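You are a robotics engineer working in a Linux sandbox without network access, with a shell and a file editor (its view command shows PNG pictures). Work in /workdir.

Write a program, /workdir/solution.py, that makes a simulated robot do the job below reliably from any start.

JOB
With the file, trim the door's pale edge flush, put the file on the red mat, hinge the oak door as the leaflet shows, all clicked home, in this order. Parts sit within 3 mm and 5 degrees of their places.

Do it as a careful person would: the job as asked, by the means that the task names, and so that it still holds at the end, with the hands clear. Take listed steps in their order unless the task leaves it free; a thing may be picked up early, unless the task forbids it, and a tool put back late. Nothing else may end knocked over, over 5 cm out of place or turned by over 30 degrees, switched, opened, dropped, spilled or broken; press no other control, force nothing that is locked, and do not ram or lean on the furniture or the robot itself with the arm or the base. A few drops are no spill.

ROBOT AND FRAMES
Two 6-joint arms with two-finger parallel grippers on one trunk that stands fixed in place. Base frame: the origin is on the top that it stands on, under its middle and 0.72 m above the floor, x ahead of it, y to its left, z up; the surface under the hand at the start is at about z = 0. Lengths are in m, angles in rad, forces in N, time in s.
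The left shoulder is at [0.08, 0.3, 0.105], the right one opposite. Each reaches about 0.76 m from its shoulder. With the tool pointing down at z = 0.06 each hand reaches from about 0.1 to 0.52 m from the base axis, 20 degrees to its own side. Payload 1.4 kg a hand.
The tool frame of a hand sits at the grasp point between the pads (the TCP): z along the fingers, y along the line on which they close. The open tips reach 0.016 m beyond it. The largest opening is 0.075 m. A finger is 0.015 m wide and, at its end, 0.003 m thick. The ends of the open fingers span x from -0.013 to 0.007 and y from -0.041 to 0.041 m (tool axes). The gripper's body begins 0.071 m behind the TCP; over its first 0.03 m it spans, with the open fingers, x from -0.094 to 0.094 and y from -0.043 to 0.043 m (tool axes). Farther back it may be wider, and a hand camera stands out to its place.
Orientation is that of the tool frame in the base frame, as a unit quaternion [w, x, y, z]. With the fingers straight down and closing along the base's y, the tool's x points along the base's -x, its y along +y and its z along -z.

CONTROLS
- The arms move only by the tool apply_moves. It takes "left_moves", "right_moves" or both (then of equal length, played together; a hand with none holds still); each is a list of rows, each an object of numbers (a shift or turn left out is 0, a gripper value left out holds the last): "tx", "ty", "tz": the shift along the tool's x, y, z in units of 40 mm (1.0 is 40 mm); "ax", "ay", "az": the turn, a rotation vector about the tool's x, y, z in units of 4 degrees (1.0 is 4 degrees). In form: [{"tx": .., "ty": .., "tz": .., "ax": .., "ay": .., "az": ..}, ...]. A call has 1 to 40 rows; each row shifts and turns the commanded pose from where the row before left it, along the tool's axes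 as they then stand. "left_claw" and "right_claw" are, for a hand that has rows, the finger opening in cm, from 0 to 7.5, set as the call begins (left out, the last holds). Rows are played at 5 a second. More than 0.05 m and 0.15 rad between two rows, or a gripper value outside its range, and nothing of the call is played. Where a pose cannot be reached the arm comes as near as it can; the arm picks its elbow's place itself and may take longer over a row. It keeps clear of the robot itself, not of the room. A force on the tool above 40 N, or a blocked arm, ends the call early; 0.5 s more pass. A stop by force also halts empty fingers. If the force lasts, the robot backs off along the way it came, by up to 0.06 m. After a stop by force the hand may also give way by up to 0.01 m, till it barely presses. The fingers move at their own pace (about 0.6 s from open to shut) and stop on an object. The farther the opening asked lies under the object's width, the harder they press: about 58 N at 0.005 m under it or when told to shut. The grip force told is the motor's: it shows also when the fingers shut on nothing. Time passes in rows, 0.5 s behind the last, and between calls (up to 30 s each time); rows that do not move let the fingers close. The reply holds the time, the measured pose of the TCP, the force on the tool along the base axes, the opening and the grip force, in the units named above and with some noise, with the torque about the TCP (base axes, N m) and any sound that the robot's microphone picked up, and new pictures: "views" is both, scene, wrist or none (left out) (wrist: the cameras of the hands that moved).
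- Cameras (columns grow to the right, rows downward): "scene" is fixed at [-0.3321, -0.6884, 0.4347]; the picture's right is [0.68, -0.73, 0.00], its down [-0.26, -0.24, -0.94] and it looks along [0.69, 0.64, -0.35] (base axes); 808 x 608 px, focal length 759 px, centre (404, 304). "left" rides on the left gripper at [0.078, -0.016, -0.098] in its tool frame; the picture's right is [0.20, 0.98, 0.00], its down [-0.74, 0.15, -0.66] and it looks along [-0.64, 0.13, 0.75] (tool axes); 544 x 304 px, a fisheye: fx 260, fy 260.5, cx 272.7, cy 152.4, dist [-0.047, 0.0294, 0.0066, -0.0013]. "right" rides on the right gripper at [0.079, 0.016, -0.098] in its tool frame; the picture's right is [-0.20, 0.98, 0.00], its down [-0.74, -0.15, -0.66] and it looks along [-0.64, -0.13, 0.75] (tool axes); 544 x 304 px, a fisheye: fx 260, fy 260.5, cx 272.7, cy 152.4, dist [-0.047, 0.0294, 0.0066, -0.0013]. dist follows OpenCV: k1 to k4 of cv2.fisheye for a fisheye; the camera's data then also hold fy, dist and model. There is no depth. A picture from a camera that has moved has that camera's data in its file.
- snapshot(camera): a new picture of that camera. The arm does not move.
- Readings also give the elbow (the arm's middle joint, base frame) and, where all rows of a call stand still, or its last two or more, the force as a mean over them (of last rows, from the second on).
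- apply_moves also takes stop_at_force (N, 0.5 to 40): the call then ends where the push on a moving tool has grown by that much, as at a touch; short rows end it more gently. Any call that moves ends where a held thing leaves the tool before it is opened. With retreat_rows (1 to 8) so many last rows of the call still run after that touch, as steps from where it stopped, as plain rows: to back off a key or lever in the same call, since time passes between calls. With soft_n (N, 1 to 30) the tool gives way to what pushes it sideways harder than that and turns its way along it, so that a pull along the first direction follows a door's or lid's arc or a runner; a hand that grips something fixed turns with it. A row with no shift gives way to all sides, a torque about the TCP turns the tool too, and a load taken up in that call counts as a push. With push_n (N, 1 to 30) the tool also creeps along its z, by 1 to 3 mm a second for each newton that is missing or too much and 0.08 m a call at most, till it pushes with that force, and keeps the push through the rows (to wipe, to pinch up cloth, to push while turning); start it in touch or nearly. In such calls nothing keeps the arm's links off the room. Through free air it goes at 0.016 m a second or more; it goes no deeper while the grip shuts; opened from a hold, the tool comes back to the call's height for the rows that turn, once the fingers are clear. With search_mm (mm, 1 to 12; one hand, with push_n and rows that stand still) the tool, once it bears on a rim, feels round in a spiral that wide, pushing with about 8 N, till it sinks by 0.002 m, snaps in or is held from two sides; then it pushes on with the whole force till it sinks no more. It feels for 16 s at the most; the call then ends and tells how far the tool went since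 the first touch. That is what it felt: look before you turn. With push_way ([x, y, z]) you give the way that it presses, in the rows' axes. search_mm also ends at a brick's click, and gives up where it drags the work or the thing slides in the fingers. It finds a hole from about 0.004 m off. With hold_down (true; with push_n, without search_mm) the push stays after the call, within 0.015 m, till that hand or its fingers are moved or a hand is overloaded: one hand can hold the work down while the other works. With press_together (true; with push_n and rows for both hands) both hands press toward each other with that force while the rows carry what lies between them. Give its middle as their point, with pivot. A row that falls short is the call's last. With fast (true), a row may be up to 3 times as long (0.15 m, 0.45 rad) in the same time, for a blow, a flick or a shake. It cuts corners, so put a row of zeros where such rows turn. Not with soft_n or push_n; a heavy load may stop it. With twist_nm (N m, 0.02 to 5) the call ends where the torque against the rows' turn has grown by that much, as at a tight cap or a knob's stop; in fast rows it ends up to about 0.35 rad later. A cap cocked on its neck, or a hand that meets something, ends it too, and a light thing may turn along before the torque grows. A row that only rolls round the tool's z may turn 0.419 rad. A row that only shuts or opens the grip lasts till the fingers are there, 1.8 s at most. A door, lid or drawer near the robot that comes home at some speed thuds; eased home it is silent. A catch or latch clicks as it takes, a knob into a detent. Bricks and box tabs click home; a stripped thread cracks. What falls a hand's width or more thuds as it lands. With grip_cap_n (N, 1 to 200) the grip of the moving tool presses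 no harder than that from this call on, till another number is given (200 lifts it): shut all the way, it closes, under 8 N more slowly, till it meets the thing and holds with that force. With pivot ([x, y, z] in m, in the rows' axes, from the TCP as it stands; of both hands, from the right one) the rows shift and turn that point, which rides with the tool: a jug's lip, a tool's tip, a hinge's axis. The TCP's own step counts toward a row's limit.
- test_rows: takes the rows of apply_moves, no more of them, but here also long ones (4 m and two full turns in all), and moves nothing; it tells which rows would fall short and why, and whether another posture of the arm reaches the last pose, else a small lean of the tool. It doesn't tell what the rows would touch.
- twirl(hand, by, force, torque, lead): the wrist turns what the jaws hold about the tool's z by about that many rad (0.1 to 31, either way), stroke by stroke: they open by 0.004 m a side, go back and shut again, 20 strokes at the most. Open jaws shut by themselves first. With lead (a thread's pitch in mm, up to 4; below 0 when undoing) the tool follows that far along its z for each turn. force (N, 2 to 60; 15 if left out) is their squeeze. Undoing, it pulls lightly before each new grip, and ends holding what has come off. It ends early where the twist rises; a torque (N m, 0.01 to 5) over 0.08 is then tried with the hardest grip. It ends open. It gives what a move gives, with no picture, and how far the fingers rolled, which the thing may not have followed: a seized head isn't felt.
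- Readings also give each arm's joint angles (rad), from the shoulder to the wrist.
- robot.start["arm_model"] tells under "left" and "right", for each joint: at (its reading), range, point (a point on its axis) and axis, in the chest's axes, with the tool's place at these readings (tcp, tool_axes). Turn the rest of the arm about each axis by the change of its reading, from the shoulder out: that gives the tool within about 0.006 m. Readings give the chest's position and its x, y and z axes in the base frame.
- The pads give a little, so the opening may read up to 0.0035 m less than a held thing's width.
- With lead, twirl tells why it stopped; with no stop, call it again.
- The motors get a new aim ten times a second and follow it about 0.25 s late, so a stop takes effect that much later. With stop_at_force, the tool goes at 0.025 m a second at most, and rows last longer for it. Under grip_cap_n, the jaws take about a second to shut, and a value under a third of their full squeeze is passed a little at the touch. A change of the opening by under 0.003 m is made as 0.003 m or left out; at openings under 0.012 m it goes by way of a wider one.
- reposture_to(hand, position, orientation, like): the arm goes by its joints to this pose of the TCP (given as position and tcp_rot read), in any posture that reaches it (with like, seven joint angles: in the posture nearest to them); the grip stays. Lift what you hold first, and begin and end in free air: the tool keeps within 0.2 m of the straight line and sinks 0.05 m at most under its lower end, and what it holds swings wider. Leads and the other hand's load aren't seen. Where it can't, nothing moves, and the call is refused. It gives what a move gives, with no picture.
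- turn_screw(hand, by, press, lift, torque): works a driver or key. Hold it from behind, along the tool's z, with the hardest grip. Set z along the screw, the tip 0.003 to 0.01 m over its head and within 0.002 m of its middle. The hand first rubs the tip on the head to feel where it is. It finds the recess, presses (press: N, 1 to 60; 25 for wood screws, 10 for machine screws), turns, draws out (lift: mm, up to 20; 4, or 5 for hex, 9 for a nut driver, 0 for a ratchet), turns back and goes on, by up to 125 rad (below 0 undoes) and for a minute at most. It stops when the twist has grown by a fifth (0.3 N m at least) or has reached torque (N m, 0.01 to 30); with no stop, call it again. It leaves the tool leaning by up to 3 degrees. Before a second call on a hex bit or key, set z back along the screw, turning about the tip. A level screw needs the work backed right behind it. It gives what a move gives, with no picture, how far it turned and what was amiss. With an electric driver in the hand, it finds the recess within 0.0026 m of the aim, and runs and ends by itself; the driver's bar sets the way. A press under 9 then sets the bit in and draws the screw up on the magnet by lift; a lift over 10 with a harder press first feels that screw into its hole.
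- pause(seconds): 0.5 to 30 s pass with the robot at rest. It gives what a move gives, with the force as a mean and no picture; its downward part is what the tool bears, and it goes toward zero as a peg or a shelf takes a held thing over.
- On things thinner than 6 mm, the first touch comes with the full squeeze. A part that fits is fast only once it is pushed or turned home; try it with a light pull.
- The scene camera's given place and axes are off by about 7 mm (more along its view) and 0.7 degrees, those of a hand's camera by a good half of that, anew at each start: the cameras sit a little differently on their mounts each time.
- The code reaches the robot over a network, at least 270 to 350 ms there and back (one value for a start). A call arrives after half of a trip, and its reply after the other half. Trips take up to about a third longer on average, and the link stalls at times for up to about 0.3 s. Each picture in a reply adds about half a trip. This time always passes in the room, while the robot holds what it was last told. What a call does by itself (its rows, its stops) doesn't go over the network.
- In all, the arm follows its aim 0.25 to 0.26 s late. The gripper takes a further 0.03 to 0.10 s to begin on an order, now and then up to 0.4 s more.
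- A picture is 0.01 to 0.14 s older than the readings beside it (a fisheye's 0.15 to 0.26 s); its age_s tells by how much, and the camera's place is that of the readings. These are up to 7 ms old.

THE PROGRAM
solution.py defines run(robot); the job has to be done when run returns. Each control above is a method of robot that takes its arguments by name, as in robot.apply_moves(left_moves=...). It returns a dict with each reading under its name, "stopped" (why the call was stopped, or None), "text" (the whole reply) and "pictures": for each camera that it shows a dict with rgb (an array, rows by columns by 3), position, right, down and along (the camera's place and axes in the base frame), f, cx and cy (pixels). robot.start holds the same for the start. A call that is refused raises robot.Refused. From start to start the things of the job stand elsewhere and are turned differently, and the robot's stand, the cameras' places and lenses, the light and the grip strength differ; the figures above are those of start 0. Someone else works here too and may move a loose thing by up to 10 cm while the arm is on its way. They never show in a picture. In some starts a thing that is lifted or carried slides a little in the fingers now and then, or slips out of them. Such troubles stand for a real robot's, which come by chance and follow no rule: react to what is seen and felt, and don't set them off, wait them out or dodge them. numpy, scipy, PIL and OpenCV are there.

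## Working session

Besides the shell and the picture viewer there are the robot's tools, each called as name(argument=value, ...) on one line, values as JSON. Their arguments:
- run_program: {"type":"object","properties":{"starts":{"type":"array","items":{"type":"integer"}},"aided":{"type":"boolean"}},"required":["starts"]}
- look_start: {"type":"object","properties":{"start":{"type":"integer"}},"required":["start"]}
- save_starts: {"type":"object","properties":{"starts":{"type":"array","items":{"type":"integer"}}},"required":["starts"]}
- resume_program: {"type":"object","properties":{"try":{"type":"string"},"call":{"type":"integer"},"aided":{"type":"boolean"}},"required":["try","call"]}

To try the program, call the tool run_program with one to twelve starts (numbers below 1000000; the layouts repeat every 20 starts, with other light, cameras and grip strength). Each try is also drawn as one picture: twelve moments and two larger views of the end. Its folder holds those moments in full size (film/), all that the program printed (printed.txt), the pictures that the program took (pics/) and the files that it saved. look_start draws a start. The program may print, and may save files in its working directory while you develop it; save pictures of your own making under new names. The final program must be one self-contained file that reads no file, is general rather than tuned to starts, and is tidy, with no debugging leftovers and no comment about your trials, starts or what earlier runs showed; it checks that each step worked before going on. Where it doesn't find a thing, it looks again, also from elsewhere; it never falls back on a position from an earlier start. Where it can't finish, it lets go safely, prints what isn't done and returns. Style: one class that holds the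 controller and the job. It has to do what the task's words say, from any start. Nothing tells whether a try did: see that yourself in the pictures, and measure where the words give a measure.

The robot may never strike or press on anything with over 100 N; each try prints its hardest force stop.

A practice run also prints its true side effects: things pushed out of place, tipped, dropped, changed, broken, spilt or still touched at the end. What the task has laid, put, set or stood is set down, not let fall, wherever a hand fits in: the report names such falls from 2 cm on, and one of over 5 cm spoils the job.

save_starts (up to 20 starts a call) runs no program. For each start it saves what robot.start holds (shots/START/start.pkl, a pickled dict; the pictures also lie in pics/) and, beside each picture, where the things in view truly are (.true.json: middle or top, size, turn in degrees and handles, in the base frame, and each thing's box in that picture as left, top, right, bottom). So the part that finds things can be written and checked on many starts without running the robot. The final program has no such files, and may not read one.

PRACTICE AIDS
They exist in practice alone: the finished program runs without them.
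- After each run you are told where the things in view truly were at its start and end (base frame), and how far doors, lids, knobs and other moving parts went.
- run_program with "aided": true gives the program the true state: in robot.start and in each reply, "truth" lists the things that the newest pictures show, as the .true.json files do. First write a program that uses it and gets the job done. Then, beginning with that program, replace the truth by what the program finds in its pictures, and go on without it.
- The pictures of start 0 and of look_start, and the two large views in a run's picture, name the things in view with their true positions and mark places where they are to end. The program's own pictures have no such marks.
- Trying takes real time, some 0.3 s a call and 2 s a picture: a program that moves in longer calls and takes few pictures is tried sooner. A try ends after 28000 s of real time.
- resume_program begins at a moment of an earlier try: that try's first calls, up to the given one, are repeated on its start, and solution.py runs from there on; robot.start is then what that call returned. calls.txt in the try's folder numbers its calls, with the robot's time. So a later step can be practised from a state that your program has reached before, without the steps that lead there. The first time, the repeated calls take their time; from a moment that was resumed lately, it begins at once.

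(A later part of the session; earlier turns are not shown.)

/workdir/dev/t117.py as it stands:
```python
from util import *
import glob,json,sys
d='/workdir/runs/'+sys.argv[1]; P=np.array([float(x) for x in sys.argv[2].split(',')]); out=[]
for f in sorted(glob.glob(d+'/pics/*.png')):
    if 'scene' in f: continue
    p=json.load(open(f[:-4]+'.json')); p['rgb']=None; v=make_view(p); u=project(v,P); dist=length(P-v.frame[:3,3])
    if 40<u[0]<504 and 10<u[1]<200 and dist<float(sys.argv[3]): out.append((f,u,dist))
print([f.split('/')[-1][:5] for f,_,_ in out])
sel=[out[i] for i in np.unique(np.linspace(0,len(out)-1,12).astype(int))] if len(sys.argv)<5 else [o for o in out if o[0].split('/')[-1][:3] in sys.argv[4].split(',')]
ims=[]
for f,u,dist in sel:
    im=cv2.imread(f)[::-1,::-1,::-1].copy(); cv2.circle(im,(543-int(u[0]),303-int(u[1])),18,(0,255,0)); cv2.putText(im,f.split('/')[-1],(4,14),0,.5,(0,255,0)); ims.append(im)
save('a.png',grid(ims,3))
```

```bash
cd /workdir/dev; python t117.py 045_start346 0.393,0.240,0.035 0.33; cat src/30_shapes.py | sed -n 1,260p
```

```text
['000_l', '010_l', '011_l', '013_l', '015_l', '034_l', '035_l', '037_l', '042_l', '045_l', '048_l', '050_l', '051_l', '054_l', '056_l', '162_l', '163_l', '165_l', '166_l', '173_l', '179_l', '180_l', '187_l', '194_l', '197_l', '198_l', '212_l', '227_l', '236_l', '237_l', '242_l', '263_l', '268_l', '271_l', '272_l', '285_l', '300_l', '308_l']

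# ---------------------------------------------------------------------- the shapes of things


def rectangle(x_from, x_to, half_width):
    return [(x_to, half_width), (x_from, half_width), (x_from, -half_width), (x_to, -half_width)]


def circle(radius, x=0.0, count=20):
    return ring((x, 0, 0), radius, count)[0][:, :2]


def prism(outline, low, high, shade=0, axes=np.eye(3)):
    """A convex solid along the third of axes; its shade is 1 if it is pale, -1 if it is dark and 0 if it mirrors."""
    bottom, top = (np.c_[outline, np.full(len(outline), z)] @ axes for z in (low, high))
    normals = np.vstack([unit(np.cross(np.roll(top, -1, 0) - top, axes[2])), axes[2], -axes[2]])
    edges = [line(rim[i - 1], rim[i], 0.002) for rim in (bottom, top) for i in range(len(rim))]
    rims = sum(len(points) for points, _ in edges)
    edges += [line(first, second, 0.002) for first, second in zip(bottom, top)]
    points, tangents = (np.vstack(part) for part in zip(*edges))
    return Record(normals=normals, offsets=(normals * np.vstack([top, top[0], bottom[0]])).sum(1),
                  points=points, tangents=tangents, corners=np.vstack([bottom, top]), shade=shade,
                  sharp=(np.arange(len(points)) < rims) | (len(outline) < 12))


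def front_of(solids, points, way):
    """For sight lines through points, along way to the eye: how far ahead the nearest surface is, and its shade."""
    ahead, shade = np.full(len(points), -np.inf), np.zeros(len(points))
    for solid in solids:
        slopes = solid.normals @ way + 1e-12
        steps = (solid.offsets - points @ solid.normals.T) / slopes
        enter, leave = steps[:, slopes < 0].max(1), steps[:, slopes > 0].min(1)
        nearer = (enter < leave) & (leave > ahead)
        ahead[nearer], shade[nearer] = leave[nearer], solid.shade
    return ahead, shade


def edge_table(solids, count, middle, radius):
    """For each way of looking, in steps of 10 degrees, count points within radius of middle on the edges that show.

    A row holds the point, the way across the edge to its paler side, the length that it stands
    for (mm), and whether the paler side is known.
    """
    points, tangents = np.vstack([s.points for s in solids]), np.vstack([s.tangents for s in solids])
    near = length(points - middle) <= radius
    points, tangents, sharp = points[near], tangents[near], np.concatenate([solid.sharp for solid in solids])[near]
    table = np.zeros((19, 36, count, 8), np.float32)
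    for row, column in np.ndindex(19, 36):
        way = turn_about(EZ, 10.0 * column) @ turn_about(EY, 10.0 * row + 0.1) @ EZ
        across = np.cross(tangents, way)
        (first, shade), (second, other) = (front_of(solids, points + side * 1e-4 * unit(across), way) for side in (1, -1))
        rim = np.minimum(first, second) < -0.01
        shown = (np.maximum(first, second) < np.where(sharp, 0.0008, 0.002)) & (sharp | rim)
        weights = 2 * length(across) * shown * np.where(rim | (shade != other), 1, np.where(shade < 0, 0.15, 0.6))
        picked = np.searchsorted(np.cumsum(weights), (np.arange(count) + 0.5) / count * weights.sum())
        table[row, column] = np.c_[points, unit(across) * np.where(shade < other, -1, 1)[:, None],
                                   np.full(len(points), weights.sum() / count), shade != other][picked]
    return table


def make_grips(choices, turns):
    """Tool poses, with their widths and costs, on a part that looks the same in so many turns about z.

    A choice gives the line that the fingers close on, the width, the point between the pads, how far
    the tips reach beyond it and stand back from it, and a cost; the tool may be at any angle round that line.
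    """
    frames = []
    for closing, _, middle, (depth, back), _ in choices:
        along = np.eye(3)[np.flatnonzero(closing == 0)[-1]]
        angles = np.arange(0.0, 360 / turns if abs(closing[2]) == 1 else 360, 4.0)
        rotations = turn_about(closing, angles) @ np.c_[np.cross(closing, along), closing, along]
        frames.append(pose(middle, rotations) @ pose((0.3 * depth - 0.0015 + back, 0, depth - TIP[2])))
    widths, costs = (np.repeat([choice[i] for choice in choices], [len(some) for some in frames]) for i in (1, 4))
    return Record(frames=np.concatenate(frames), widths=widths, costs=costs)


def make_shape(name, solids, count, rests, turns, grips, focus=None):
    """A kind of thing, which looks the same in so many turns about z.

    The keys of rests are the angles about x in which it can lie, the values the cost of leaving it so on its way.
    Focus is the middle and radius of the piece that is sought in pictures, if that is not all of it.
    """
    corners, costs = np.vstack([solid.corners for solid in solids]), list(rests.values())
    rests, twins = turn_about(EX, np.array(list(rests), float)), turn_about(EZ, np.arange(turns) * 360.0 / turns)
    middle, radius = focus or ((corners.min(0) + corners.max(0)) / 2, length(np.ptp(corners, axis=0)) / 2)
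    return Record(name=name, solids=solids, table=edge_table(solids, count, middle, radius), corners=corners,
                  outline=np.vstack([corners] + [solid.points[::6] for solid in solids]),
                  middle=middle, radius=radius,
                  rests=rests, rest_costs=costs, ups=(rests[:, 2] @ twins).reshape(-1, 3), twins=pose(rotation=twins),
                  grips=make_grips(grips, turns))


def make_shapes():
    """Each part's origin lies on the face that it is seated with."""
    flange = [(0.018, 0.017), (-0.001, 0.032), (-0.0185, 0.032), (-0.0185, -0.032), (-0.001, -0.032), (0.018, -0.017)]
    hinge = [prism(circle(0.017), -0.011, 0), prism(flange, 0, 0.0026),
             prism(rectangle(-0.0128, 0.011, 0.0104), 0.0026, FLANGE_TOP, -1),
             prism(rectangle(-0.0036, 0.0085, 0.006), FLANGE_TOP, 0.0126),
             prism(rectangle(0.0085, 0.069, 0.0075), 0.008, ARM_TOP - 0.0002),
             prism(rectangle(SLOT_X - 0.0102, SLOT_X + 0.0105, 0.003), ARM_TOP - 0.0002, ARM_TOP),
             prism(circle(0.0035, 0.0635, 12), ARM_TOP - 0.0002, ARM_TOP)]
    hinge += [prism(circle(HOLE_RADIUS, HOLE_X - CUP_X, 12) + (0, y), 0.0026, FLANGE_TOP, -1) for y in (-HOLE_Y, HOLE_Y)]
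    hinge_grips = [(closing, 0.015, (x, 0, 0.016), (0.005, 0), cost)
                   for closing in (EY, -EY) for x, cost in ((0.017, 0), (0.024, 0.4), (0.034, 1.5))]
    pin = [prism(circle(0.0065), 0, 0.0095, 1), prism(circle(0.0022, count=12), -0.0117, 0, 1)]
    pin_grips = [(EY, 0.013, (0, 0, 0.0055), reach, cost)
                 for reach, cost in (((0.0035, 0), 0), ((0.0016, 0), 0.4), ((0.0012, 0.002), 3.2))]
    pin_grips += [(closing, 0.022, (0, 0, -0.001), (0.004, 0), ROUGH) for closing in (EZ, -EZ)]
    pin_grips += [(turn_about(EX, askew) @ EY, 0.015, (0, 0, 0.005), (0.0016, 0), 3.5 + abs(askew) / 25)
                  for askew in (-50.0, -32.0, -16.0, 16.0, 32.0, 50.0)]
    cover = [prism(rectangle(-0.0182, 0.0182, 0.0079), 0, 0.0073, -1),
             prism(rectangle(-0.01, 0.01, 0.0025), -0.0061, 0, -1)]
    cover_grips = [(closing, width, (0, 0, z), (depth, 0), cost + more)
                   for closing, width, cost in ((EY, 0.016, 0), (EX, 0.037, ROUGH))
                   for z, depth, more in ((0.0042, 0.0024, 0), (0.0053, 0.0013, 0.5))]
    cover_grips += [(EX, 0.037, (0, y, 0.0045), (0.0015, 0.0035), 3.5) for y in (-0.004, 0, 0.004)]
    cover_grips += [(closing, 0.0135, (0, 0, 0.0006), (0.002, 0), 3.5) for closing in (EZ, -EZ)]
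    along_x = np.array([EY, EZ, EX])
    blade = [(0.1885, 0.0118), (-0.06, 0.0118), (-0.0746, 0.005), (-0.0746, -0.005), (-0.06, -0.0118), (0.1885, -0.0118)]
    file = [prism(blade, -0.0027, 0.0027), prism(circle(0.0073, count=12), -0.086, -0.0746, 1, along_x),
            prism(circle(0.0105, count=12), -0.14, -0.086, -1, along_x),
            prism(circle(0.011, count=12), -0.1885, -0.14, -1, along_x)]
    file_grips = [(closing, width, (x, 0, 0), (depth, 0), cost) for closing in (EY, -EY) for width, x, depth, cost in
                  ((0.025, FILE_GRIP, 0.0055, 0), (0.025, FILE_GRIP, 0.0012, 1), (0.025, -0.02, 0.0012, 1.2),
                   (0.022, -0.1, 0.006, 1.5))]
    return {"file": make_shape("file", file, 100, {0: 2}, 1, file_grips, (-0.078 * EX, 0.028)),
            "hinge": make_shape("hinge", hinge, 160, {0: 2}, 1, hinge_grips),
            "pin": make_shape("pin", pin, 50, {0: 2, 90: 2, 180: 2}, 24, pin_grips),
            "cover": make_shape("cover", cover, 64, {0: 2, 41: 5, 90: 2, 180: 2}, 2, cover_grips)}


def make_gripper():
    """Points on the outside of the shut gripper, the side (1, -1 or 0) to which each one opens, and the room it needs."""
    levels = np.array([16, 13, 10, 6, 1, -5, -13, -22, -32, -43, -57, -72]) / 1000
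    z, share, outer, side = combinations(levels, (0, 0.5, 1), (0, 1), (1, -1))
    table = np.array(FINGER)[::-1].T
    back, front, thick = (np.interp(z, table[0], column) for column in table[1:])
    body = np.c_[tuple(combinations((-0.097, -0.06, -0.025, 0.014), (-0.047, 0, 0.047), (-0.068, -0.1)))]
    wrist = np.c_[tuple(combinations((-0.085, -0.005), (-0.04, 0.04), (-0.15, -0.22)))]
    ways = unit(np.c_[tuple(combinations(*[(-1, 0, 1)] * 3))])
    camera = 0.022 * ways + (0.078, 0, -0.098) + 0.016 * np.sign(ways) * EY
    points = np.vstack([np.c_[back + share * (front - back), side * outer * thick, z], body, wrist, camera])
    return Record(points=points, sides=np.r_[side, np.zeros(len(points) - len(side))],
                  margins=0.04 * np.clip(TIP[2] - 0.01 - points[:, 2] + 0.5 * np.abs(points[:, 0]), 0, None))


def map_cells(points):
    return (points[..., 1::-1] - MAP_CORNER[::-1]) * 1000


def height_under(heights, points):
    cells = np.clip(np.rint(map_cells(points)).astype(np.int32), 0, (MAP_SIZE[1] - 1, MAP_SIZE[0] - 1))
    return heights[cells[..., 1], cells[..., 0]]


def draw_level(heights, outline, height, middle=(0, 0)):
    cells = np.rint(map_cells(np.add(outline, middle)) * 16).astype(np.int32)
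    cv2.fillConvexPoly(heights, cv2.convexHull(cells), height, shift=4)


def make_floor():
    """The heights of table, board and door. Holes are drawn wide, so that their parts fit in with ease."""
    floor = np.zeros(MAP_SIZE, np.float32)
    draw_level(floor, rectangle(-BOARD_HALF[0], *BOARD_HALF), BOARD_TOP)
    draw_level(floor, rectangle(-MAT_HALF[0], *MAT_HALF), MAT_TOP, (0, MAT_Y))
    for x, y in zip(*combinations((-0.1, 0.1), (-0.15, 0.15))):
        draw_level(floor, rectangle(-0.016, 0.016, 0.016), 0.041, (DOOR_X + x, y))
    draw_level(floor, rectangle(-DOOR_HALF[0], *DOOR_HALF), DOOR_TOP, (DOOR_X, 0))
    for y in (CUP_Y, -CUP_Y):
        draw_level(floor, circle(CUP_RADIUS + 0.002), 0.038, (CUP_X, y))
        for side in (HOLE_Y, -HOLE_Y):
            draw_level(floor, circle(0.004), 0.041, (HOLE_X, y + side))
    for middle in HOLDERS["hinge"]:
        draw_level(floor, circle(CUP_RADIUS + 0.002), 0.006, middle)
        draw_level(floor, rectangle(0.053, 0.063, 0.005), 0.026, middle)
    for middle in HOLDERS["pin"]:
        draw_level(floor, circle(0.004), 0.005, middle)
    for middle in HOLDERS["cover"]:
        draw_level(floor, rectangle(-0.012, 0.012, 0.004), 0.011, middle)
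    return floor


def widened(heights, cells):
    disc = cv2.getStructuringElement(cv2.MORPH_ELLIPSE, (2 * abs(cells) + 1,) * 2)
    return (cv2.dilate if cells > 0 else cv2.erode)(heights, disc)


def gap_under(heights, points):
    return (points[..., 2] - height_under(heights, points)).min(-1)


def dropped(shape, frames, floor):
    """The part's poses, raised or lowered until it touches the floor."""
    return shifted(frames, -gap_under(floor, apply(frames, shape.corners))[..., None] * EZ)


def laid_file(spots, yaws, floor):
    """The poses in which the file comes to rest with its middle over spots; yaws are in degrees."""
    along, turns = np.linspace(-0.1885, 0.1885, 36), turn_about(EZ, yaws)
    tops = height_under(floor, apply(pose(spots, turns), np.outer(along, EX))) + np.where(along < -0.086, 0.0108, 0.0027)
    back, front = along[along < FILE_BALANCE, None], along[along > FILE_BALANCE]
    slopes = (tops[:, None, len(back):] - tops[:, :len(back), None]) / (front - back)
    heights = (tops[:, :len(back), None] + slopes * (FILE_BALANCE - back)).reshape(len(tops), -1)
    slopes = slopes.reshape(len(tops), -1)[np.arange(len(tops)), heights.argmax(1)]
    return pose(np.c_[spots[:, :2], heights.max(1) - slopes * FILE_BALANCE], turns @ turn_about(EY, -np.degrees(np.arctan(slopes))))


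def filing_contact(yaw):
    """The point of the blade, just beyond the fingers, that bears on the door's edge."""
    ahead = 0.006 + 0.0045 / np.cos(np.radians(yaw))
    return np.stack(np.broadcast_arrays(FILE_GRIP + ahead, -0.0125 * np.sign(yaw), -0.003), -1)


def filing_pose(y, yaw):
    """The file with its tip a little raised, on the edge at y or as near to that as it can go without running off.

    At the door's corner it keeps farther back, so that the fingers do not catch on that.
    """
    y = np.sign(yaw) * np.minimum(np.sign(yaw) * y, DOOR_HALF[1] - 0.022)
    edge = np.stack(np.broadcast_arrays(EDGE_X - 0.003 * (np.sign(yaw) * y < -0.12), y, DOOR_TOP), -1)
    tilt = np.minimum(3.5, 5 * np.cos(np.radians(yaw)))
    return pose(edge, turn_about(EZ, yaw) @ turn_about(EY, -tilt)) @ pose(-filing_contact(yaw))


# ---------------------------------------------------------------------- fitting shapes to pictures


def make_window(view, spot, radius, boxes=(BOARD_BOX, DOOR_BOX)):
    """What a view shows round spot, as a plain camera would see it: edge maps at three blurs.

    A map holds the way to the paler side, as long as the edge is sure, and how far the sight reaches.
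    """
    eye, focal = view.frame[:3, 3], 300.0
    along = unit(spot - eye)
    right = unit(np.cross(view.frame[:3, 1], along))
    frame = pose(eye, np.c_[right, np.cross(along, right), along])
    half = int(min(focal * radius / length(spot - eye), 160)) + 6
    steps = np.arange(-half, half + 1) / focal
    rays = plane_grid(steps, steps, 1.0).transpose(1, 0, 2) @ frame[:3, :3].T
    pixels = project(view, eye + rays)
    colours = sample(view.rgb, pixels, mode=cv2.INTER_CUBIC).astype(np.float32)
    light = cv2.GaussianBlur(colours, (0, 0), 5) + 12
    reach = np.min([box_entry(eye, rays, *box) for box in boxes], 0).clip(0, 2) + 0.001 if boxes else 2
    free = 1 - cv2.dilate(sample(view.gripper, pixels, 1, cv2.INTER_NEAREST), np.ones((5, 5), np.uint8))
    maps = []
    for blur in (3.0, 1.7, 0.9):
        smooth = cv2.GaussianBlur(colours, (0, 0), blur)
        slope = (cv2.Scharr(smooth, -1, 1, 0) + 1j * cv2.Scharr(smooth, -1, 0, 1)) * (blur + 1) / 16 / light
        way = np.sqrt((slope ** 2).mean(-1))
        way *= np.where((way * slope[..., 2].conj()).real < 0, -1, 1) * free
        way /= cv2.dilate(np.abs(way), np.ones((int(3 * blur) | 3,) * 2, np.uint8)) + 0.05
        maps.append(np.dstack([way.real, way.imag, reach * free]).astype(np.float32))
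    return Record(back=inverse(frame), focal=focal, half=half, maps=maps)


def edge_match(shape, window, frames, level):
    """For each pose of the part: the length of its edges that the window confirms, and of those in sight (mm)."""
    local = (window.back @ frames).astype(np.float32)
    way = unit(-(apply(local, shape.middle)[:, None] @ local[:, :3, :3])[:, 0])
    rows = shape.table[np.rint(np.degrees(np.arccos(way[:, 2].clip(-1, 1))) / 10).astype(int),
```

View /workdir/pics/a.png

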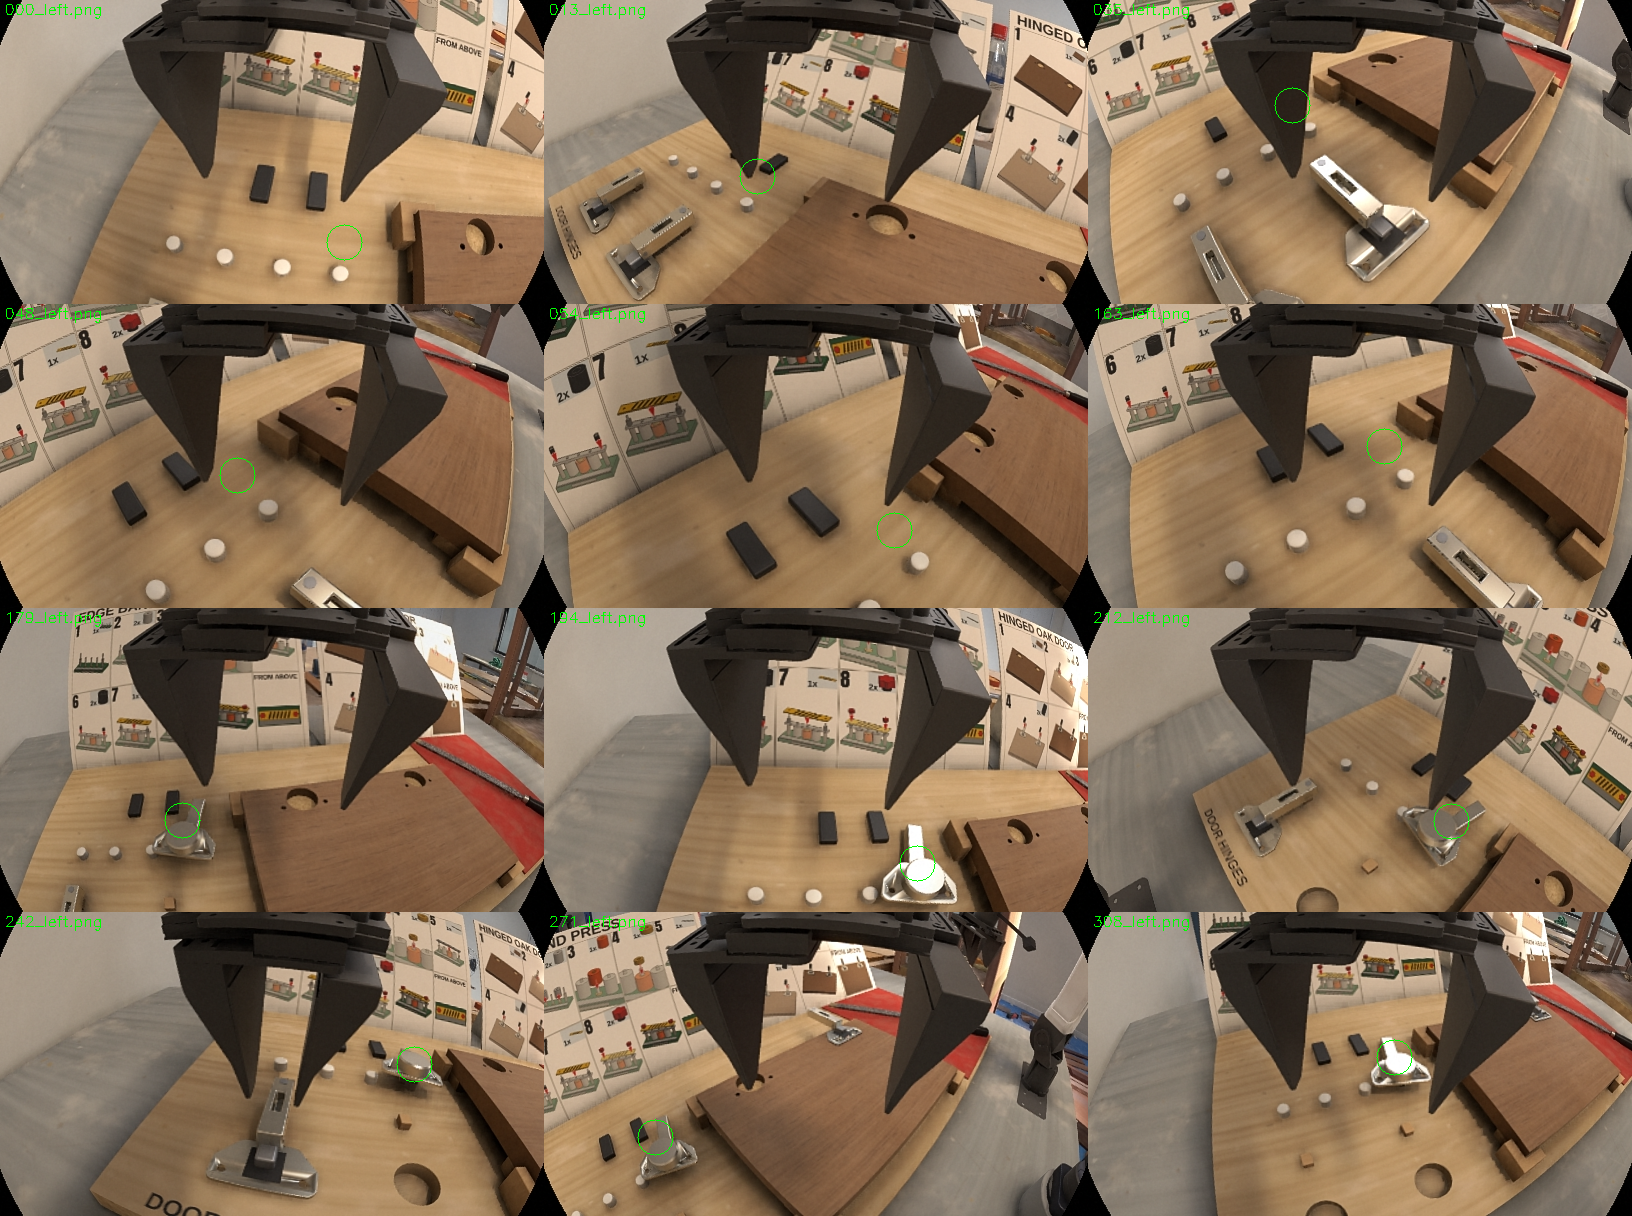

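```bash
cd /workdir; grep -v "stroked\|  rub\|stretch\|creep" runs/045_start341/trace.txt | cut -c1-190 | grep -n "" | sed -n '1,16p;60,130p'
```

```text
1:14 v11 examine file [-2, -303, 29] t2 h29 share 0.94 err [-69.7, -35.8, 2.9] t1 y30.0
2:23 v19 examine hinge [-119, 235, 18] t0 h1 share 0.37 err [0.2, -0.0, 0.7] t0 y-90.0
3:25 v21 examine hinge [-119, 334, 19] t0 h0 share 0.34 err [-0.0, -0.7, 1.1] t0 y-90.0
4:27 v23 examine pin [-185, 249, 11] t0 h30 share 0.33 err [0.9, 0.1, -0.6] t0 y-127.0
5:29 v25 examine pin [0, 254, 18] t0 h-67 share 0.31 err [-0.1, -0.6, -0.4] t0 y-90.0
6:31 v27 examine pin [0, 299, 17] t0 h129 share 0.28 err [0.4, -0.6, -1.0] t0 y-90.0
7:33 v29 examine pin [0, 344, 18] t0 h174 share 0.28 err [0.3, -0.8, -0.3] t0 y-90.0
8:35 v31 examine cover [74, 285, 19] t0 h-0 share 0.57 err [-0.5, -0.0, 0.5] t0 y-90.0
9:37 v33 examine cover [75, 235, 19] t0 h0 share 0.58 err [-0.3, -0.1, 0.5] t0 y-90.0
10:checkpoint trim call 37 real 376 wait 188 cpu 56
11:39 v34 hover file [-1, -306, 29] t2 h30 share 0.22 err [-68.8, -40.1, 2.9] t1 y30.0 moved [0.0, -2.9, 0.0, 0.0, 0.0, 1.1]
12:44  shut miss [0.1, -0.1, 0.6, -0.1, 0.1, -0.4] w 0.0225
13:118 ridges [0, 0, 0, 2, 8, 4, 3, 3, 6, 6, 3, 3, 2, 0, 1, 0, 1, 1, 1, 0, 0, 1, 0, 0, 2, 1, 3, 1, 1]
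14:121 v46 examine file [2, -302, 29] t2 h29 share 0.93 err [-70.1, -36.5, 2.9] t1 y30.0
15:checkpoint hinge call 121 real 911 wait 711 cpu 66
16:121 PLAN hinge [-119, 235, 18] t0 h1 c 3.0 left g15/0.4 y1 p24 s0 -> [28, -85, 50] t0 h0 y-0 p24 s0 final
60:220    push 18 [-0.0, 0.0, -4.1] F [0.0, -1.2, 16.0]
61:221 !!  heard: snap
62:221    push 22 [0.1, -0.1, -8.0] F [-1.5, 0.2, 16.6]
63:225 PLAN pin [-185, 249, 11] t0 h-0 c 10.8 left g15/4.1 y-0 p6 s16 -> [-55, 200, 30] t0 h-45 y-45 p6 s16 stage
64:226 v72 hover pin [-186, 249, 11] t0 h-0 share 0.36 err [0.4, -0.2, -0.6] t0 y-127.0 moved [-0.4, -0.2, 0.0, 0.0, 0.0, 0.0]
65:231  shut miss [-8.3, 11.8, -5.2, 2.3, 2.1, -0.4] w 0.0
66:233 !!  heard: thud, thud
67:236 v74 examine pin [-190, 260, 12] t0 h101 share -0.06 err [-208.9, 198.2, -41.3] t0 y-159.0
68:241 v79 examine pin [-118, 237, 15] t57 h-20 share 0.06 err [-136.3, 174.7, -37.9] t0 y-159.0
69:243 v81 examine pin [104, 56, 29] t22 h-19 share -0.04 err [85.9, -6.1, -24.2] t0 y-159.0
70:252 v89 examine pin [-138, -180, 22] t90 h177 share -0.04 err [-155.8, -72.3, -29.7] t0 y-128.0
71:252 v89 examine pin False share 0.00 no truth
72:256    look v92 agree 0.55 twist [0.6, -0.4, -0.0]
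73:259    look v93 agree 0.54 twist [-0.1, 0.0, -0.1]
74:262 v94 examine pin [-286, -70, 12] t0 h-93 share -0.12 err [-304.7, -10.5, -41.0] t0 y-145.0
75:264 v95 examine pin [-299, 271, 6] t90 h93 share -0.02 err [-317.8, 209.8, -45.9] t0 y-159.0
76:278 v107 examine pin [-173, -186, 24] t90 h85 share 0.11 err [-192.4, -79.0, -28.1] t0 y-128.0
77:281 v109 examine pin [-4, 295, 29] t145 h59 share -0.03 err [-23.7, 232.5, -21.7] t0 y-159.0
78:284 v111 examine pin [-123, -174, 29] t0 h5 share -0.06 err [-141.6, -65.8, -24.3] t0 y-128.0
79:287 v113 examine pin [-135, 180, 26] t180 h-58 share -0.09 err [-154.2, 117.5, -25.0] t0 y-159.0
80:295 v121 examine pin [-165, 374, 28] t160 h161 share 0.08 err [-183.8, 312.0, -23.4] t0 y-159.0
81:298 v123 examine pin [-136, -179, 28] t149 h-28 share -0.05 err [-155.8, -70.7, -22.8] t0 y-128.0
82:304 v128 examine pin [-48, 169, 23] t90 h98 share 0.00 err [-66.8, 108.2, -28.6] t0 y-159.0
83:306    look v130 agree 0.33 twist [-0.2, -0.2, -0.3]
84:307    look v131 agree 0.00 twist [0.0, 0.0, 0.0]
85:317 v140 examine pin [-173, -224, 26] t90 h92 share 0.07 err [-191.8, -114.7, -26.4] t0 y-128.0
86:327 v148 examine pin [74, -162, 31] t0 h-10 share -0.06 err [54.9, -54.5, -22.5] t0 y-128.0
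87:334 v154 examine pin False share 0.00 no truth
88:336 v156 examine pin [13, 109, 61] t148 h42 share 0.11 err [-6.8, 46.6, 9.5] t0 y-159.0
89:339    look v159 agree 0.55 twist [0.3, -0.3, -0.0]
90:341 v160 examine pin [-303, 262, 6] t90 h77 share -0.06 err [-322.7, 200.8, -45.5] t0 y-159.0
91:355 v172 examine pin [-173, -186, 24] t90 h85 share 0.10 err [-192.3, -79.2, -28.2] t0 y-128.0
92:358 v174 examine pin [-5, 302, 28] t142 h-40 share -0.03 err [-24.2, 240.3, -22.7] t0 y-159.0
93:366 v182 examine pin [-165, 363, 29] t162 h158 share 0.08 err [-184.2, 300.8, -21.7] t0 y-159.0
94:369 v184 examine pin [-164, -186, 32] t36 h18 share -0.01 err [-182.8, -78.2, -20.8] t0 y-128.0
95:375 v189 examine pin [-48, 170, 24] t90 h-69 share -0.02 err [-67.2, 109.1, -27.6] t0 y-159.0
96:377 v191 examine pin [-165, 311, 29] t162 h153 share 0.04 err [-184.0, 249.3, -21.5] t0 y-159.0
97:379 v193 examine pin [-168, 197, 29] t0 h94 share -0.01 err [-187.0, 134.6, -24.3] t0 y-159.0
98:381    look v195 agree 0.42 twist [-0.2, -0.1, -0.3]
99:382    look v196 agree 0.00 twist [0.0, 0.0, 0.0]
100:392 v205 examine pin [-173, -220, 26] t90 h94 share 0.04 err [-191.8, -110.9, -26.2] t0 y-128.0
101:402 v213 examine pin [74, -172, 27] t57 h94 share -0.06 err [55.1, -63.2, -25.6] t0 y-128.0
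102:402 v213 examine pin False share 0.00 no truth
103:RESULT None
104:end call 404 real 2497 wait 2028 cpu 317
```

```bash
cd /workdir; cat dev/src/70_handling.py
```

```text
    # ------------------------------------------------------------------ choosing grips

    def grip_costs(self, hand, shape, frames, room, most=3):
        """The cost of each grip (up to a cost of its own of most) on each pose of a part, and the twin which gives it."""
        frames, grips = frames[:, None] @ shape.twins, shape.grips
        closing, along = (frames[..., 2, :3] @ grips.frames[:, :3, axis].T for axis in (1, 2))
        level = np.abs(closing) < np.where((np.arange(len(frames)) == 0)[:, None, None] | (grips.costs > 3), 0.55, 0.1)
        state, twin, grip = np.nonzero((along < -0.62) & level & (grips.costs <= most))
        costs = np.full(along.shape, np.inf)
        costs[state, twin, grip] = self.pose_costs(hand, frames[state, twin] @ grips.frames[grip],
                                                   grips.widths[grip] + FINGER_ROOM[shape.name], room)
        costs += 3 * np.abs(closing)
        return costs.min(1), costs.argmin(1)

    def resting_poses(self, part):
        """Poses in which a part can be left for a new grip, and what each one costs."""
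        shape, frames, costs = part.shape, [], []
        if shape.name == "file":
            x, y, yaws = combinations((-0.03, 0), (0, MAT_Y), np.arange(0.0, 360, 15))
            frames = laid_file(np.c_[x, y, 0 * x], yaws, self.floor)
            free = (gap_under(self.room(part)[0], apply(frames, shape.outline)) > -0.003) & (frames[:, 2, 2] > 0.995)
            return list(frames[free]), [2] * free.sum()
        for x, y in [(CUP_X, CUP_Y), (CUP_X, -CUP_Y)] if shape.name == "hinge" else RESTING_SPOTS:
            if self.is_free(np.array([x, y, height_under(self.floor, np.array([x, y])) + 0.01]), 0.025, part):
                for rest, cost in zip(shape.rests, shape.rest_costs):
                    yaws = np.arange(0.0, 360 / (len(shape.twins) if abs(rest[2, 2]) > 0.99 else 1), 15)
                    frames += list(dropped(shape, pose((x, y, 0), turn_about(EZ, yaws) @ rest), self.floor))
                    costs += [cost] * len(yaws)
        return frames, costs

    def plan(self, part, seat, resting, most=3, margin=1):
        """The next stage of a part's cheapest way to seat: by which hand and grip, from which twin, to where."""
        shape, room = part.shape, self.room(part, margin)
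        frames, extra = self.resting_poses(part) if resting else ([], [])
        frames, extra = np.array([part.pose, seat] + frames), np.array([np.inf, 0] + extra)
        costs, twins = map(np.array, zip(*(self.grip_costs(hand, shape, frames, room, most) for hand in HANDS)))
        costs[:, 1, shape.grips.costs >= ROUGH] = np.inf
        left = np.where(extra == 0, 0, np.inf)
        for _ in range(4):
            onward = costs + (left + extra)[:, None]
            whole = costs + onward.min(1, keepdims=True) + shape.grips.costs
            left = np.where(extra == 0, 0, whole.min((0, 2)))
        side, grip = np.unravel_index(whole[:, 0].argmin(), whole[:, 0].shape)
        state = onward[side, :, grip].argmin()
        return Record(cost=left[0], hand=HANDS[side], grip=grip, twin=shape.twins[twins[side, 0, grip]],
                      target=frames[state] @ shape.twins[twins[side, state, grip]], final=state == 1)

    def best_plan(self, part, seat):
        """A plan without a new grip on the way if that is easy, and with awkward grips only if nothing else does."""
        for resting, most, margin, easy in ((False, 3, 1, 4), (True, 3, 1, 10), (True, 9, 1, np.inf), (True, 9, -1, np.inf)):
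            plan = self.plan(part, seat, resting, most, margin)
            if plan.cost < easy:
                break
        return plan

    # ------------------------------------------------------------------ taking and leaving things

    def reach(self, hand, part, grip):
        """Brings the open hand over a thing, ready for that grip; a pose to which no way leads is shunned."""
        tool = part.pose @ part.shape.grips.frames[grip]
        done = self.travel(hand, self.backed_off(tool, 0.03), part.shape.grips.widths[grip] + FINGER_ROOM[part.shape.name])
        self.shunned += [(hand, tool)] * (not done)
        return done

    def pick(self, hand, part, grip):
        """Takes the thing that the hand has reached and, unless it stands in its hole, lifts it; tells whether it is held."""
        shape, arm = part.shape, self.arms[hand]
        frame, width = shape.grips.frames[grip], shape.grips.widths[grip]
        freedom = np.array([1, 1, 0, 0, 0, len(shape.twins) < 3])
        found, share = self.fit_again(shape, self.look(hand), part.pose, freedom, 0.006 if shape.name == "file" else 0.0025)
        self.note("hover", part, found, share)
        part.sharp = False
        if share > 0.08:
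            part.pose = found if len(shape.twins) < 3 else pose(found[:3, 3], part.pose[:3, :3])
        elif not part.trusted:
            part.trusted = True
            return False
        part.trusted = False
        tool = part.pose @ frame
        went = self.move(hand, self.backed_off(tool, 0.012), self.backed_off(tool, 0.001), step=0.012, rest=1)
        if went and self.settle(hand, tool, 0.0007, 3) < 0.007:
            self.send(hand, [], 1, rest=5, claw=0)
            part.width, part.grip = width, inverse(frame)
            slip = twist_between(part.grip, inverse(self.tool(hand)) @ part.pose)
            arm.held, part.in_hand = part, nudged(part.grip, slip * IN_FINGERS)
            part.taken, arm.side = part.in_hand, None
            self.note("shut", part, hand, tool)
            part.in_hole &= self.holds(hand) and self.opening(hand) < width + 0.002
            if part.in_hole:
                return True
            if self.holds(hand) and self.opening(hand) < width + 0.002:
                self.move(hand, shifted(self.tool(hand), 0.022 * self.way_up(tool)), step=0.01, rest=2)
                if self.tool(hand)[2, 3] > tool[2, 3] + 0.01:
                    return self.holds(hand)
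        self.shunned.append((hand, tool))
        self.let_go(hand)
        return False

    def holds(self, hand):
        part = self.arms[hand].held
        return part is not None and bool(self.opening(hand) > part.width - 0.0055)

    def held_pose(self, hand):
        return self.tool(hand) @ self.arms[hand].held.in_hand

    def let_go(self, hand, wider=0.0):
        """Eases the hand, opens it and takes it up and away."""
        arm, opening = self.arms[hand], self.opening(hand)
        if self.holds(hand):
            arm.held.pose = self.held_pose(hand)
        if arm.held is not None:
            opening = arm.held.width + FINGER_ROOM[arm.held.shape.name] + wider
            arm.held.in_hand, arm.held = None, None
        self.press(hand, TIP, self.tool(hand), np.zeros(3), rest=2)
        self.send(hand, [], 1, rest=5, claw=opening)
        tool = self.tool(hand)
        self.move(hand, self.backed_off(tool, 0.012), self.backed_off(tool, 0.03), step=0.008)

    def check_grip(self, hand):
        """Looks where the hand is, and how a hinge or the file sits in it; the fingers hide smaller parts."""
        part, view = self.arms[hand].held, self.look(hand)
        if part.shape.name == "file":
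            close = Record(**dict(vars(view), frame=self.mount(hand)))
            part.creep, part.in_hand, _ = best_turn(part.shape, close, PINCH, EY, part.taken, np.arange(-30, 30.1, 1))
            self.note("creep", part.creep)
        elif part.shape.name == "hinge":
            found, share = self.fit_held(part, view)
            self.note("in hand", part, found, share)
            part.in_hand = found if share > 0.1 else part.in_hand
        return view

    def hover(self, hand, frame):
        """Brings the held thing to frame, checked by a look; returns the last view, or None if it cannot."""
        part, view = self.arms[hand].held, None
        for go, options in [(self.travel, {})] + 2 * [(self.move, dict(picture=True, rest=2))]:
            if not go(hand, frame @ inverse(part.in_hand), **options) or not self.holds(hand):
                self.shunned += [(hand, frame @ inverse(part.in_hand))] * self.holds(hand)
                return None
            view = self.check_grip(hand)
            miss = twist_between(frame, self.held_pose(hand))
            if length(miss[:3]) < 0.006 and length(miss[3:]) < 0.07:
                break
        return view

    def bear(self, hand, frame, forces, **options):
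        """Presses with the held thing's lowest point, which is meant to be as in frame."""
        part = self.arms[hand].held
        lowest = part.in_hand[:3, 3] + part.in_hand[:3, 2] * part.shape.corners[:, 2].min() * (frame[..., 2, 2].min() > 0.9)
        return self.press(hand, lowest, frame @ inverse(part.in_hand), forces, **options) and self.holds(hand)

    def put_down(self, hand, frame):
        """Sets the held thing down on level ground; tells whether it got there."""
        part = self.arms[hand].held
        if not self.holds(hand) or self.hover(hand, shifted(frame, 0.012 * EZ)) is None:
            return False
        if not self.move(hand, shifted(frame, 0.001 * EZ) @ inverse(part.in_hand), step=0.005):
            return False
        self.bear(hand, frame, np.outer((2.5, 4), -EZ), rest=2)
        self.let_go(hand, 0.004)
        return True

    def sweeps(self, part):
        """Ways to push a thing along the ground: the shifts, and how awkward the thing would be to take after each."""
        shape, room, middle = part.shape, self.room(part), apply(part.pose, part.shape.middle)
        angles, distances = combinations(np.arange(0.0, 360, 15), (0.025, 0.05))
        shifts = turn_about(EZ, angles)[..., 0] * distances[:, None]
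        core = middle + (apply(part.pose, shape.corners) - middle) * (0.7, 0.7, 1)
        gaps = gap_under(room[0], core + np.linspace(0.3 * shifts, shifts, 6)[:, :, None])
        shifts = shifts[(gaps.min(0) > -0.002) & (gaps.max(0) < 0.006)]
        spun = pose(middle, turn_about(EZ, np.array([-30.0, 0, 30]))) @ shifted(part.pose, -middle)
        frames = np.vstack([part.pose[None], shifted(spun, shifts[:, None]).reshape(-1, 4, 4)])
        costs = np.min([(self.grip_costs(hand, shape, frames, room)[0] + shape.grips.costs).min(1) for hand in HANDS], 0)
        reach = length(middle + shifts - self.foot(self.nearest_hands(middle)[0]))
        return shifts, np.minimum(costs[1:], 12).reshape(-1, 3) @ (0.2, 0.6, 0.2) + 30 * np.abs(reach - 0.28)

    def sweep_starts(self, part, shifts, costs):
        """Poses of the fingertips behind a thing, their strokes for these shifts, and what they cost with each hand."""
        corners, middle = apply(part.pose, part.shape.corners), apply(part.pose, part.shape.middle)
        which, gaps, yaws, pitches, rolls = combinations(np.arange(len(shifts)), (0.008, 0.016), np.arange(0.0, 360, 20),
                                                         (-35.0, -20, 0, 20, 40, 55), (-25.0, 0, 25))
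        ways, tools = unit(shifts[which]), tool_pose((0, 0, 0), yaws, pitches) @ pose(rotation=turn_about(EX, rolls))
        tips = self.gripper_points(tools, FORK)[:, self.gripper.points[:, 2] == TIP[2]]
        spots = middle - ways * (gaps + ((middle - corners) @ ways.T).max(0))[:, None] - tips.mean(1)
        spots[:, 2] = corners[:, 2].min() + 0.002 - tips[..., 2].min(1)
        starts, strokes = shifted(tools, spots), shifts[which] + ways * (gaps[:, None] - 0.005)
        totals = np.array([sum(self.pose_costs(hand, shifted(starts, share * strokes), FORK, room)
                               for share, room in ((0, self.room()), (0.5, self.room(part)), (1, self.room(part))))
                           for hand in HANDS])
        return starts, strokes, totals / 4 + costs[which] + 50 * gaps + np.abs(rolls) / 40

    def sweep(self, part):
        """Pushes a thing that no grip suits with the fingertips, towards a place where it is easier to take."""
        shifts, costs = self.sweeps(part)
        order = np.argsort(costs)
        for some in (order[first:first + 16] for first in range(0, len(order), 16)):
            starts, strokes, totals = self.sweep_starts(part, shifts[some], costs[some])
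            for side, best in zip(*np.unravel_index(np.argsort(totals, None)[:100:20], totals.shape)):
                hand, start = HANDS[side], starts[best]
                if np.isfinite(totals[side, best]) and self.travel(hand, self.backed_off(start, 0.03), FORK):
                    self.note("sweep", hand, start, strokes[best], totals[side, best])
                    self.shunned.append((hand, start))
                    self.look(hand)
                    if self.move(hand, self.backed_off(start, 0.01), start, step=0.008) and self.settle(hand, start, 0.001, 2) < 0.004:
                        self.move(hand, *shifted(start, np.linspace(0, strokes[best], 8)), step=0.004)
                    self.move(hand, self.backed_off(self.tool(hand), 0.03), step=0.008)
                    return

    # ------------------------------------------------------------------ putting parts into their holes

    def rub(self, hand, frame, way, reach, lines=(0, 0), slack=0.0):
        """Three strokes of the held part, to reach along way from frame and back, which go across from line to line.

        Slack is how much farther the arm has to aim than the part is to go. Returns the part's offset from frame.
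        """
        axes, sides = np.array([way, np.cross(EZ, way), EZ]), np.repeat((1, -1, 1), 4)
        path = np.c_[sides * (reach * np.tile((-0.3, 0.4, 1, 1), 3) + slack), np.linspace(*lines, 12), 0 * sides]
        self.bear(hand, shifted(frame, path @ axes), np.outer(1.5 * sides, way) - 4.5 * EZ)
        return self.held_pose(hand)[:3, 3] - frame[:3, 3]

    def correct_grip(self, hand, error):
        """Takes it that the held part is not where it seems to be, but error short of that."""
        self.arms[hand].held.in_hand = inverse(self.tool(hand)) @ shifted(self.held_pose(hand), -error)

    def seek_hole(self, hand, mouth, way):
        """Feels for the hole with the held part, whose pose at the hole's mouth is given; tells whether it sank in.

        A pin is first set down beside its hole, which shows how far it stands out of the fingers. If it
        then hardly moves, it has met the hole at once, and the next try starts from what that tells.
        """
        part, across = self.arms[hand].held, np.cross(EZ, way)
        start = shifted(mouth, -0.004 * way * (part.shape.name == "pin"))
        if not self.move(hand, shifted(start, -0.001 * EZ) @ inverse(part.in_hand), step=0.006):
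            return False
        if part.shape.name == "pin":
            self.bear(hand, start, np.outer((3, 5.5), -EZ), rest=1, picture=True)
            self.look(hand)
            self.note("touch", hand, start)
            self.correct_grip(hand, (self.held_pose(hand)[:3, 3] - start[:3, 3]) * EZ)
        lines = np.array([-0.6, 0.6, 1.8, -0.6, -1.8, -3, 0, 2, 3.2, 4.4, 0, -3, -4.4]) / 1000
        lead, slack, misses = np.zeros(3), 0.0, []
        for count, (line, next_line) in enumerate(zip(lines, lines[1:])):
            side, reach = (-1) ** count, min(0.002 + 0.001 * count, 0.004)
            miss = self.rub(hand, shifted(mouth, lead), side * way, reach, (side * line, side * next_line), slack) + lead
            self.note("rub", hand, mouth, way, (side * reach, next_line), slack, lead)
            if self.clicked or not self.holds(hand) or length(miss[:2]) > 0.011:
                return self.clicked
            if miss[2] < -SUNK[part.shape.name]:
                back = self.rub(hand, shifted(mouth, miss), -side * way, 0.002)
                self.note("back", back * 1000)
                self.correct_grip(hand, (miss + back / 2) * (1, 1, 0))
                return self.clicked or length(back[:2]) < 0.0045 and length((miss + back / 2)[:2]) < 0.0065
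            misses.append(miss * (1, 1, 0))
            if part.shape.name == "pin" and count == 4 and np.ptp(np.array(misses) @ np.c_[way, across], axis=0).max() < 0.0043:
                self.correct_grip(hand, np.mean(misses, 0))
                return False
            error = (miss - side * reach * way - next_line * across) * (1, 1, 0)
            slack = np.clip(slack - 0.4 * side * error @ way, -0.002, 0.005)
            lead = np.clip(lead - 0.6 * error + 0.25 * (error @ way) * way, -0.006, 0.006)
        return False

    def shake(self, hand, frame, way, force):
        """Shakes the held part about frame, quickly along way and slowly across it, and looks where it then is."""
        k = np.arange(21)
        quick = force * (-1) ** (k // 2) * np.clip(np.minimum((k - 1) / 4, (20 - k) / 5), 0, 1)
        slow, down = force * np.sin(np.pi * k / 10), np.interp(k, (14, 20), (4.5, 7))
        self.bear(hand, frame, np.c_[quick, slow, down] @ np.array([way, np.cross(EZ, way), -EZ]), rest=1, picture=True)
        self.note("drift", hand, frame)
        self.check_grip(hand)
        self.note("shake", hand, frame)

    def push_home(self, hand, name, spot, tool):
        """Pushes down ever harder with that spot of the tool until the part clicks, and eases off again."""
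        for force in PUSHES[name]:
            if self.clicked or not self.press(hand, spot, tool, np.outer(force - np.array([6, 3, 0]), -EZ), rest=3):
                break
            self.note("push", hand, tool, force)
        self.press(hand, spot, tool, np.outer((12, 7, 3), -EZ), rest=1)

    def work_home(self, hand, seat, way):
        """Shakes the held part down its hole and pushes it, unless the tool leans too far; tells whether it sits."""
        part = self.arms[hand].held
        for swing in (1.2, 1.7):
            if self.clicked or not self.holds(hand):
                break
            level = 0 if part.shape.name == "hinge" else max(self.held_pose(hand)[2, 3] - seat[2, 3], 0)
            self.shake(hand, shifted(seat, level * EZ), way, swing)
            frame = self.held_pose(hand)
            if part.shape.name == "hinge":
                if length(frame[:3, 3] - seat[:3, 3]) < 0.004 and frame[2, 2] > np.cos(np.radians(5)):
                    return self.holds(hand)
            elif self.clicked or self.tool(hand)[2, 2] > UPRIGHT:
                break
            else:
                tool = pose(frame[:3, 3], seat[:3, :3]) @ inverse(part.in_hand)
                self.push_home(hand, part.shape.name, part.in_hand[:3, 3], tool)
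        return self.clicked

    def tap_home(self, part, seat):
        """Pushes with shut fingertips on a part that stands in its hole; tells whether it clicked."""
        top = seat[:3, 3] + part.shape.corners[:, 2].max() * EZ - 0.005 * EX * (part.shape.name == "cover")
        plan = self.plan(part, seat, False)
        hand, rotation = plan.hand, (plan.target @ part.shape.grips.frames[plan.grip])[:3, :3]
        tip = TIP - 0.0045 * (1 + np.clip(10 * rotation[2, 0], -1, 1)) * EX
        tool = pose(top + 0.004 * EZ, rotation) @ pose(-tip)
        for swing in (0.8, 1.6):
            if self.clicked or not np.isfinite(plan.cost) or not self.travel(hand, shifted(tool, 0.018 * EZ), 0):
                break
            self.look(hand)
            self.settle(hand, shifted(tool, 0.008 * EZ), 0.001, 2)
            k = np.arange(14)
            rub = swing * np.c_[(-1) ** (k // 2), (-1) ** (k // 3), 0 * k] * (k < 12)[:, None]
            touched = self.move(hand, tool, step=0.004) and self.press(hand, tip, tool, rub - 7 * EZ, rest=1)
            miss = apply(self.tool(hand), tip) - top
            self.note("tap", miss * 1000)
            if touched and length(miss[:2]) < 0.005 and miss[2] > -0.003:
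                self.push_home(hand, part.shape.name, tip, tool)
            self.move(hand, shifted(tool, 0.025 * EZ), step=0.01)
        return self.clicked

    def withdraw(self, hand):
        k = np.arange(11)
        frames = shifted(self.held_pose(hand), np.outer(k, 0.0015 * EZ))
        part, forces = self.arms[hand].held, np.c_[0.7 * (-1) ** k, 0.7 * (-1) ** (k // 2), 2 + 0 * k] * (k < 8)[:, None]
        self.press(hand, part.in_hand[:3, 3], frames @ inverse(part.in_hand), forces)

    def insert(self, hand, seat):
        """Puts the held part into its hole and home; tells whether it sits. A part that is stuck is never pulled."""
        part = self.arms[hand].held
        name, again = part.shape.name, part.in_hole
        self.clicked, part.pushes = self.clicked and again, again * (part.pushes + 1)
        cup = np.array([CUP_X, np.sign(seat[1, 3]) * CUP_Y, seat[2, 3]])
        way = EX if name == "hinge" else unit(seat[:3, 3] - cup)
        for _ in range(3):
            if not again:
                mouth = shifted(seat, -part.shape.corners[:, 2].min() * EZ)
                view = self.hover(hand, shifted(mouth, 0.009 * EZ))
                yaw = self.hinge_yaw(view, cup[1]) if view and name == "pin" else 0.0
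                if view is None or yaw is None:
                    return False
                mouth = shifted(mouth, (turn_about(EZ, yaw) - np.eye(3)) @ (seat[:3, 3] - cup))
            if again or self.seek_hole(hand, mouth, way):
                home, upright = self.work_home(hand, seat, way), self.tool(hand)[2, 2] < UPRIGHT
                if home or name != "hinge":
                    self.let_go(hand)
                    part.pose, part.in_hole = seat, name != "hinge"
                    return home or self.clicked or (upright or again) and self.tap_home(part, seat)
            if not self.holds(hand):
                return False
            self.withdraw(hand)
        return False

    def hinge_yaw(self, view, y):
        """How far the hinge in the cup at y is turned (degrees); None if it has to be seated anew."""
        cup = np.array([CUP_X, y, DOOR_TOP])
        hinge = min(self.known("hinge"), key=lambda hinge: length(hinge.pose[:3, 3] - cup))
        if any(pin.seated and length(pin.pose[:3, 3] - cup) < 0.04 for pin in self.known("pin")):
            return 0.0
        yaw, hinge.pose, share = best_turn(hinge.shape, view, cup, EZ, pose(cup), np.arange(-70, 70.1, 0.5))
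        self.note("yaw", y, yaw, share)
        hinge.seated = abs(yaw) < 12 and share > 0.05
        return yaw if hinge.seated else None
```

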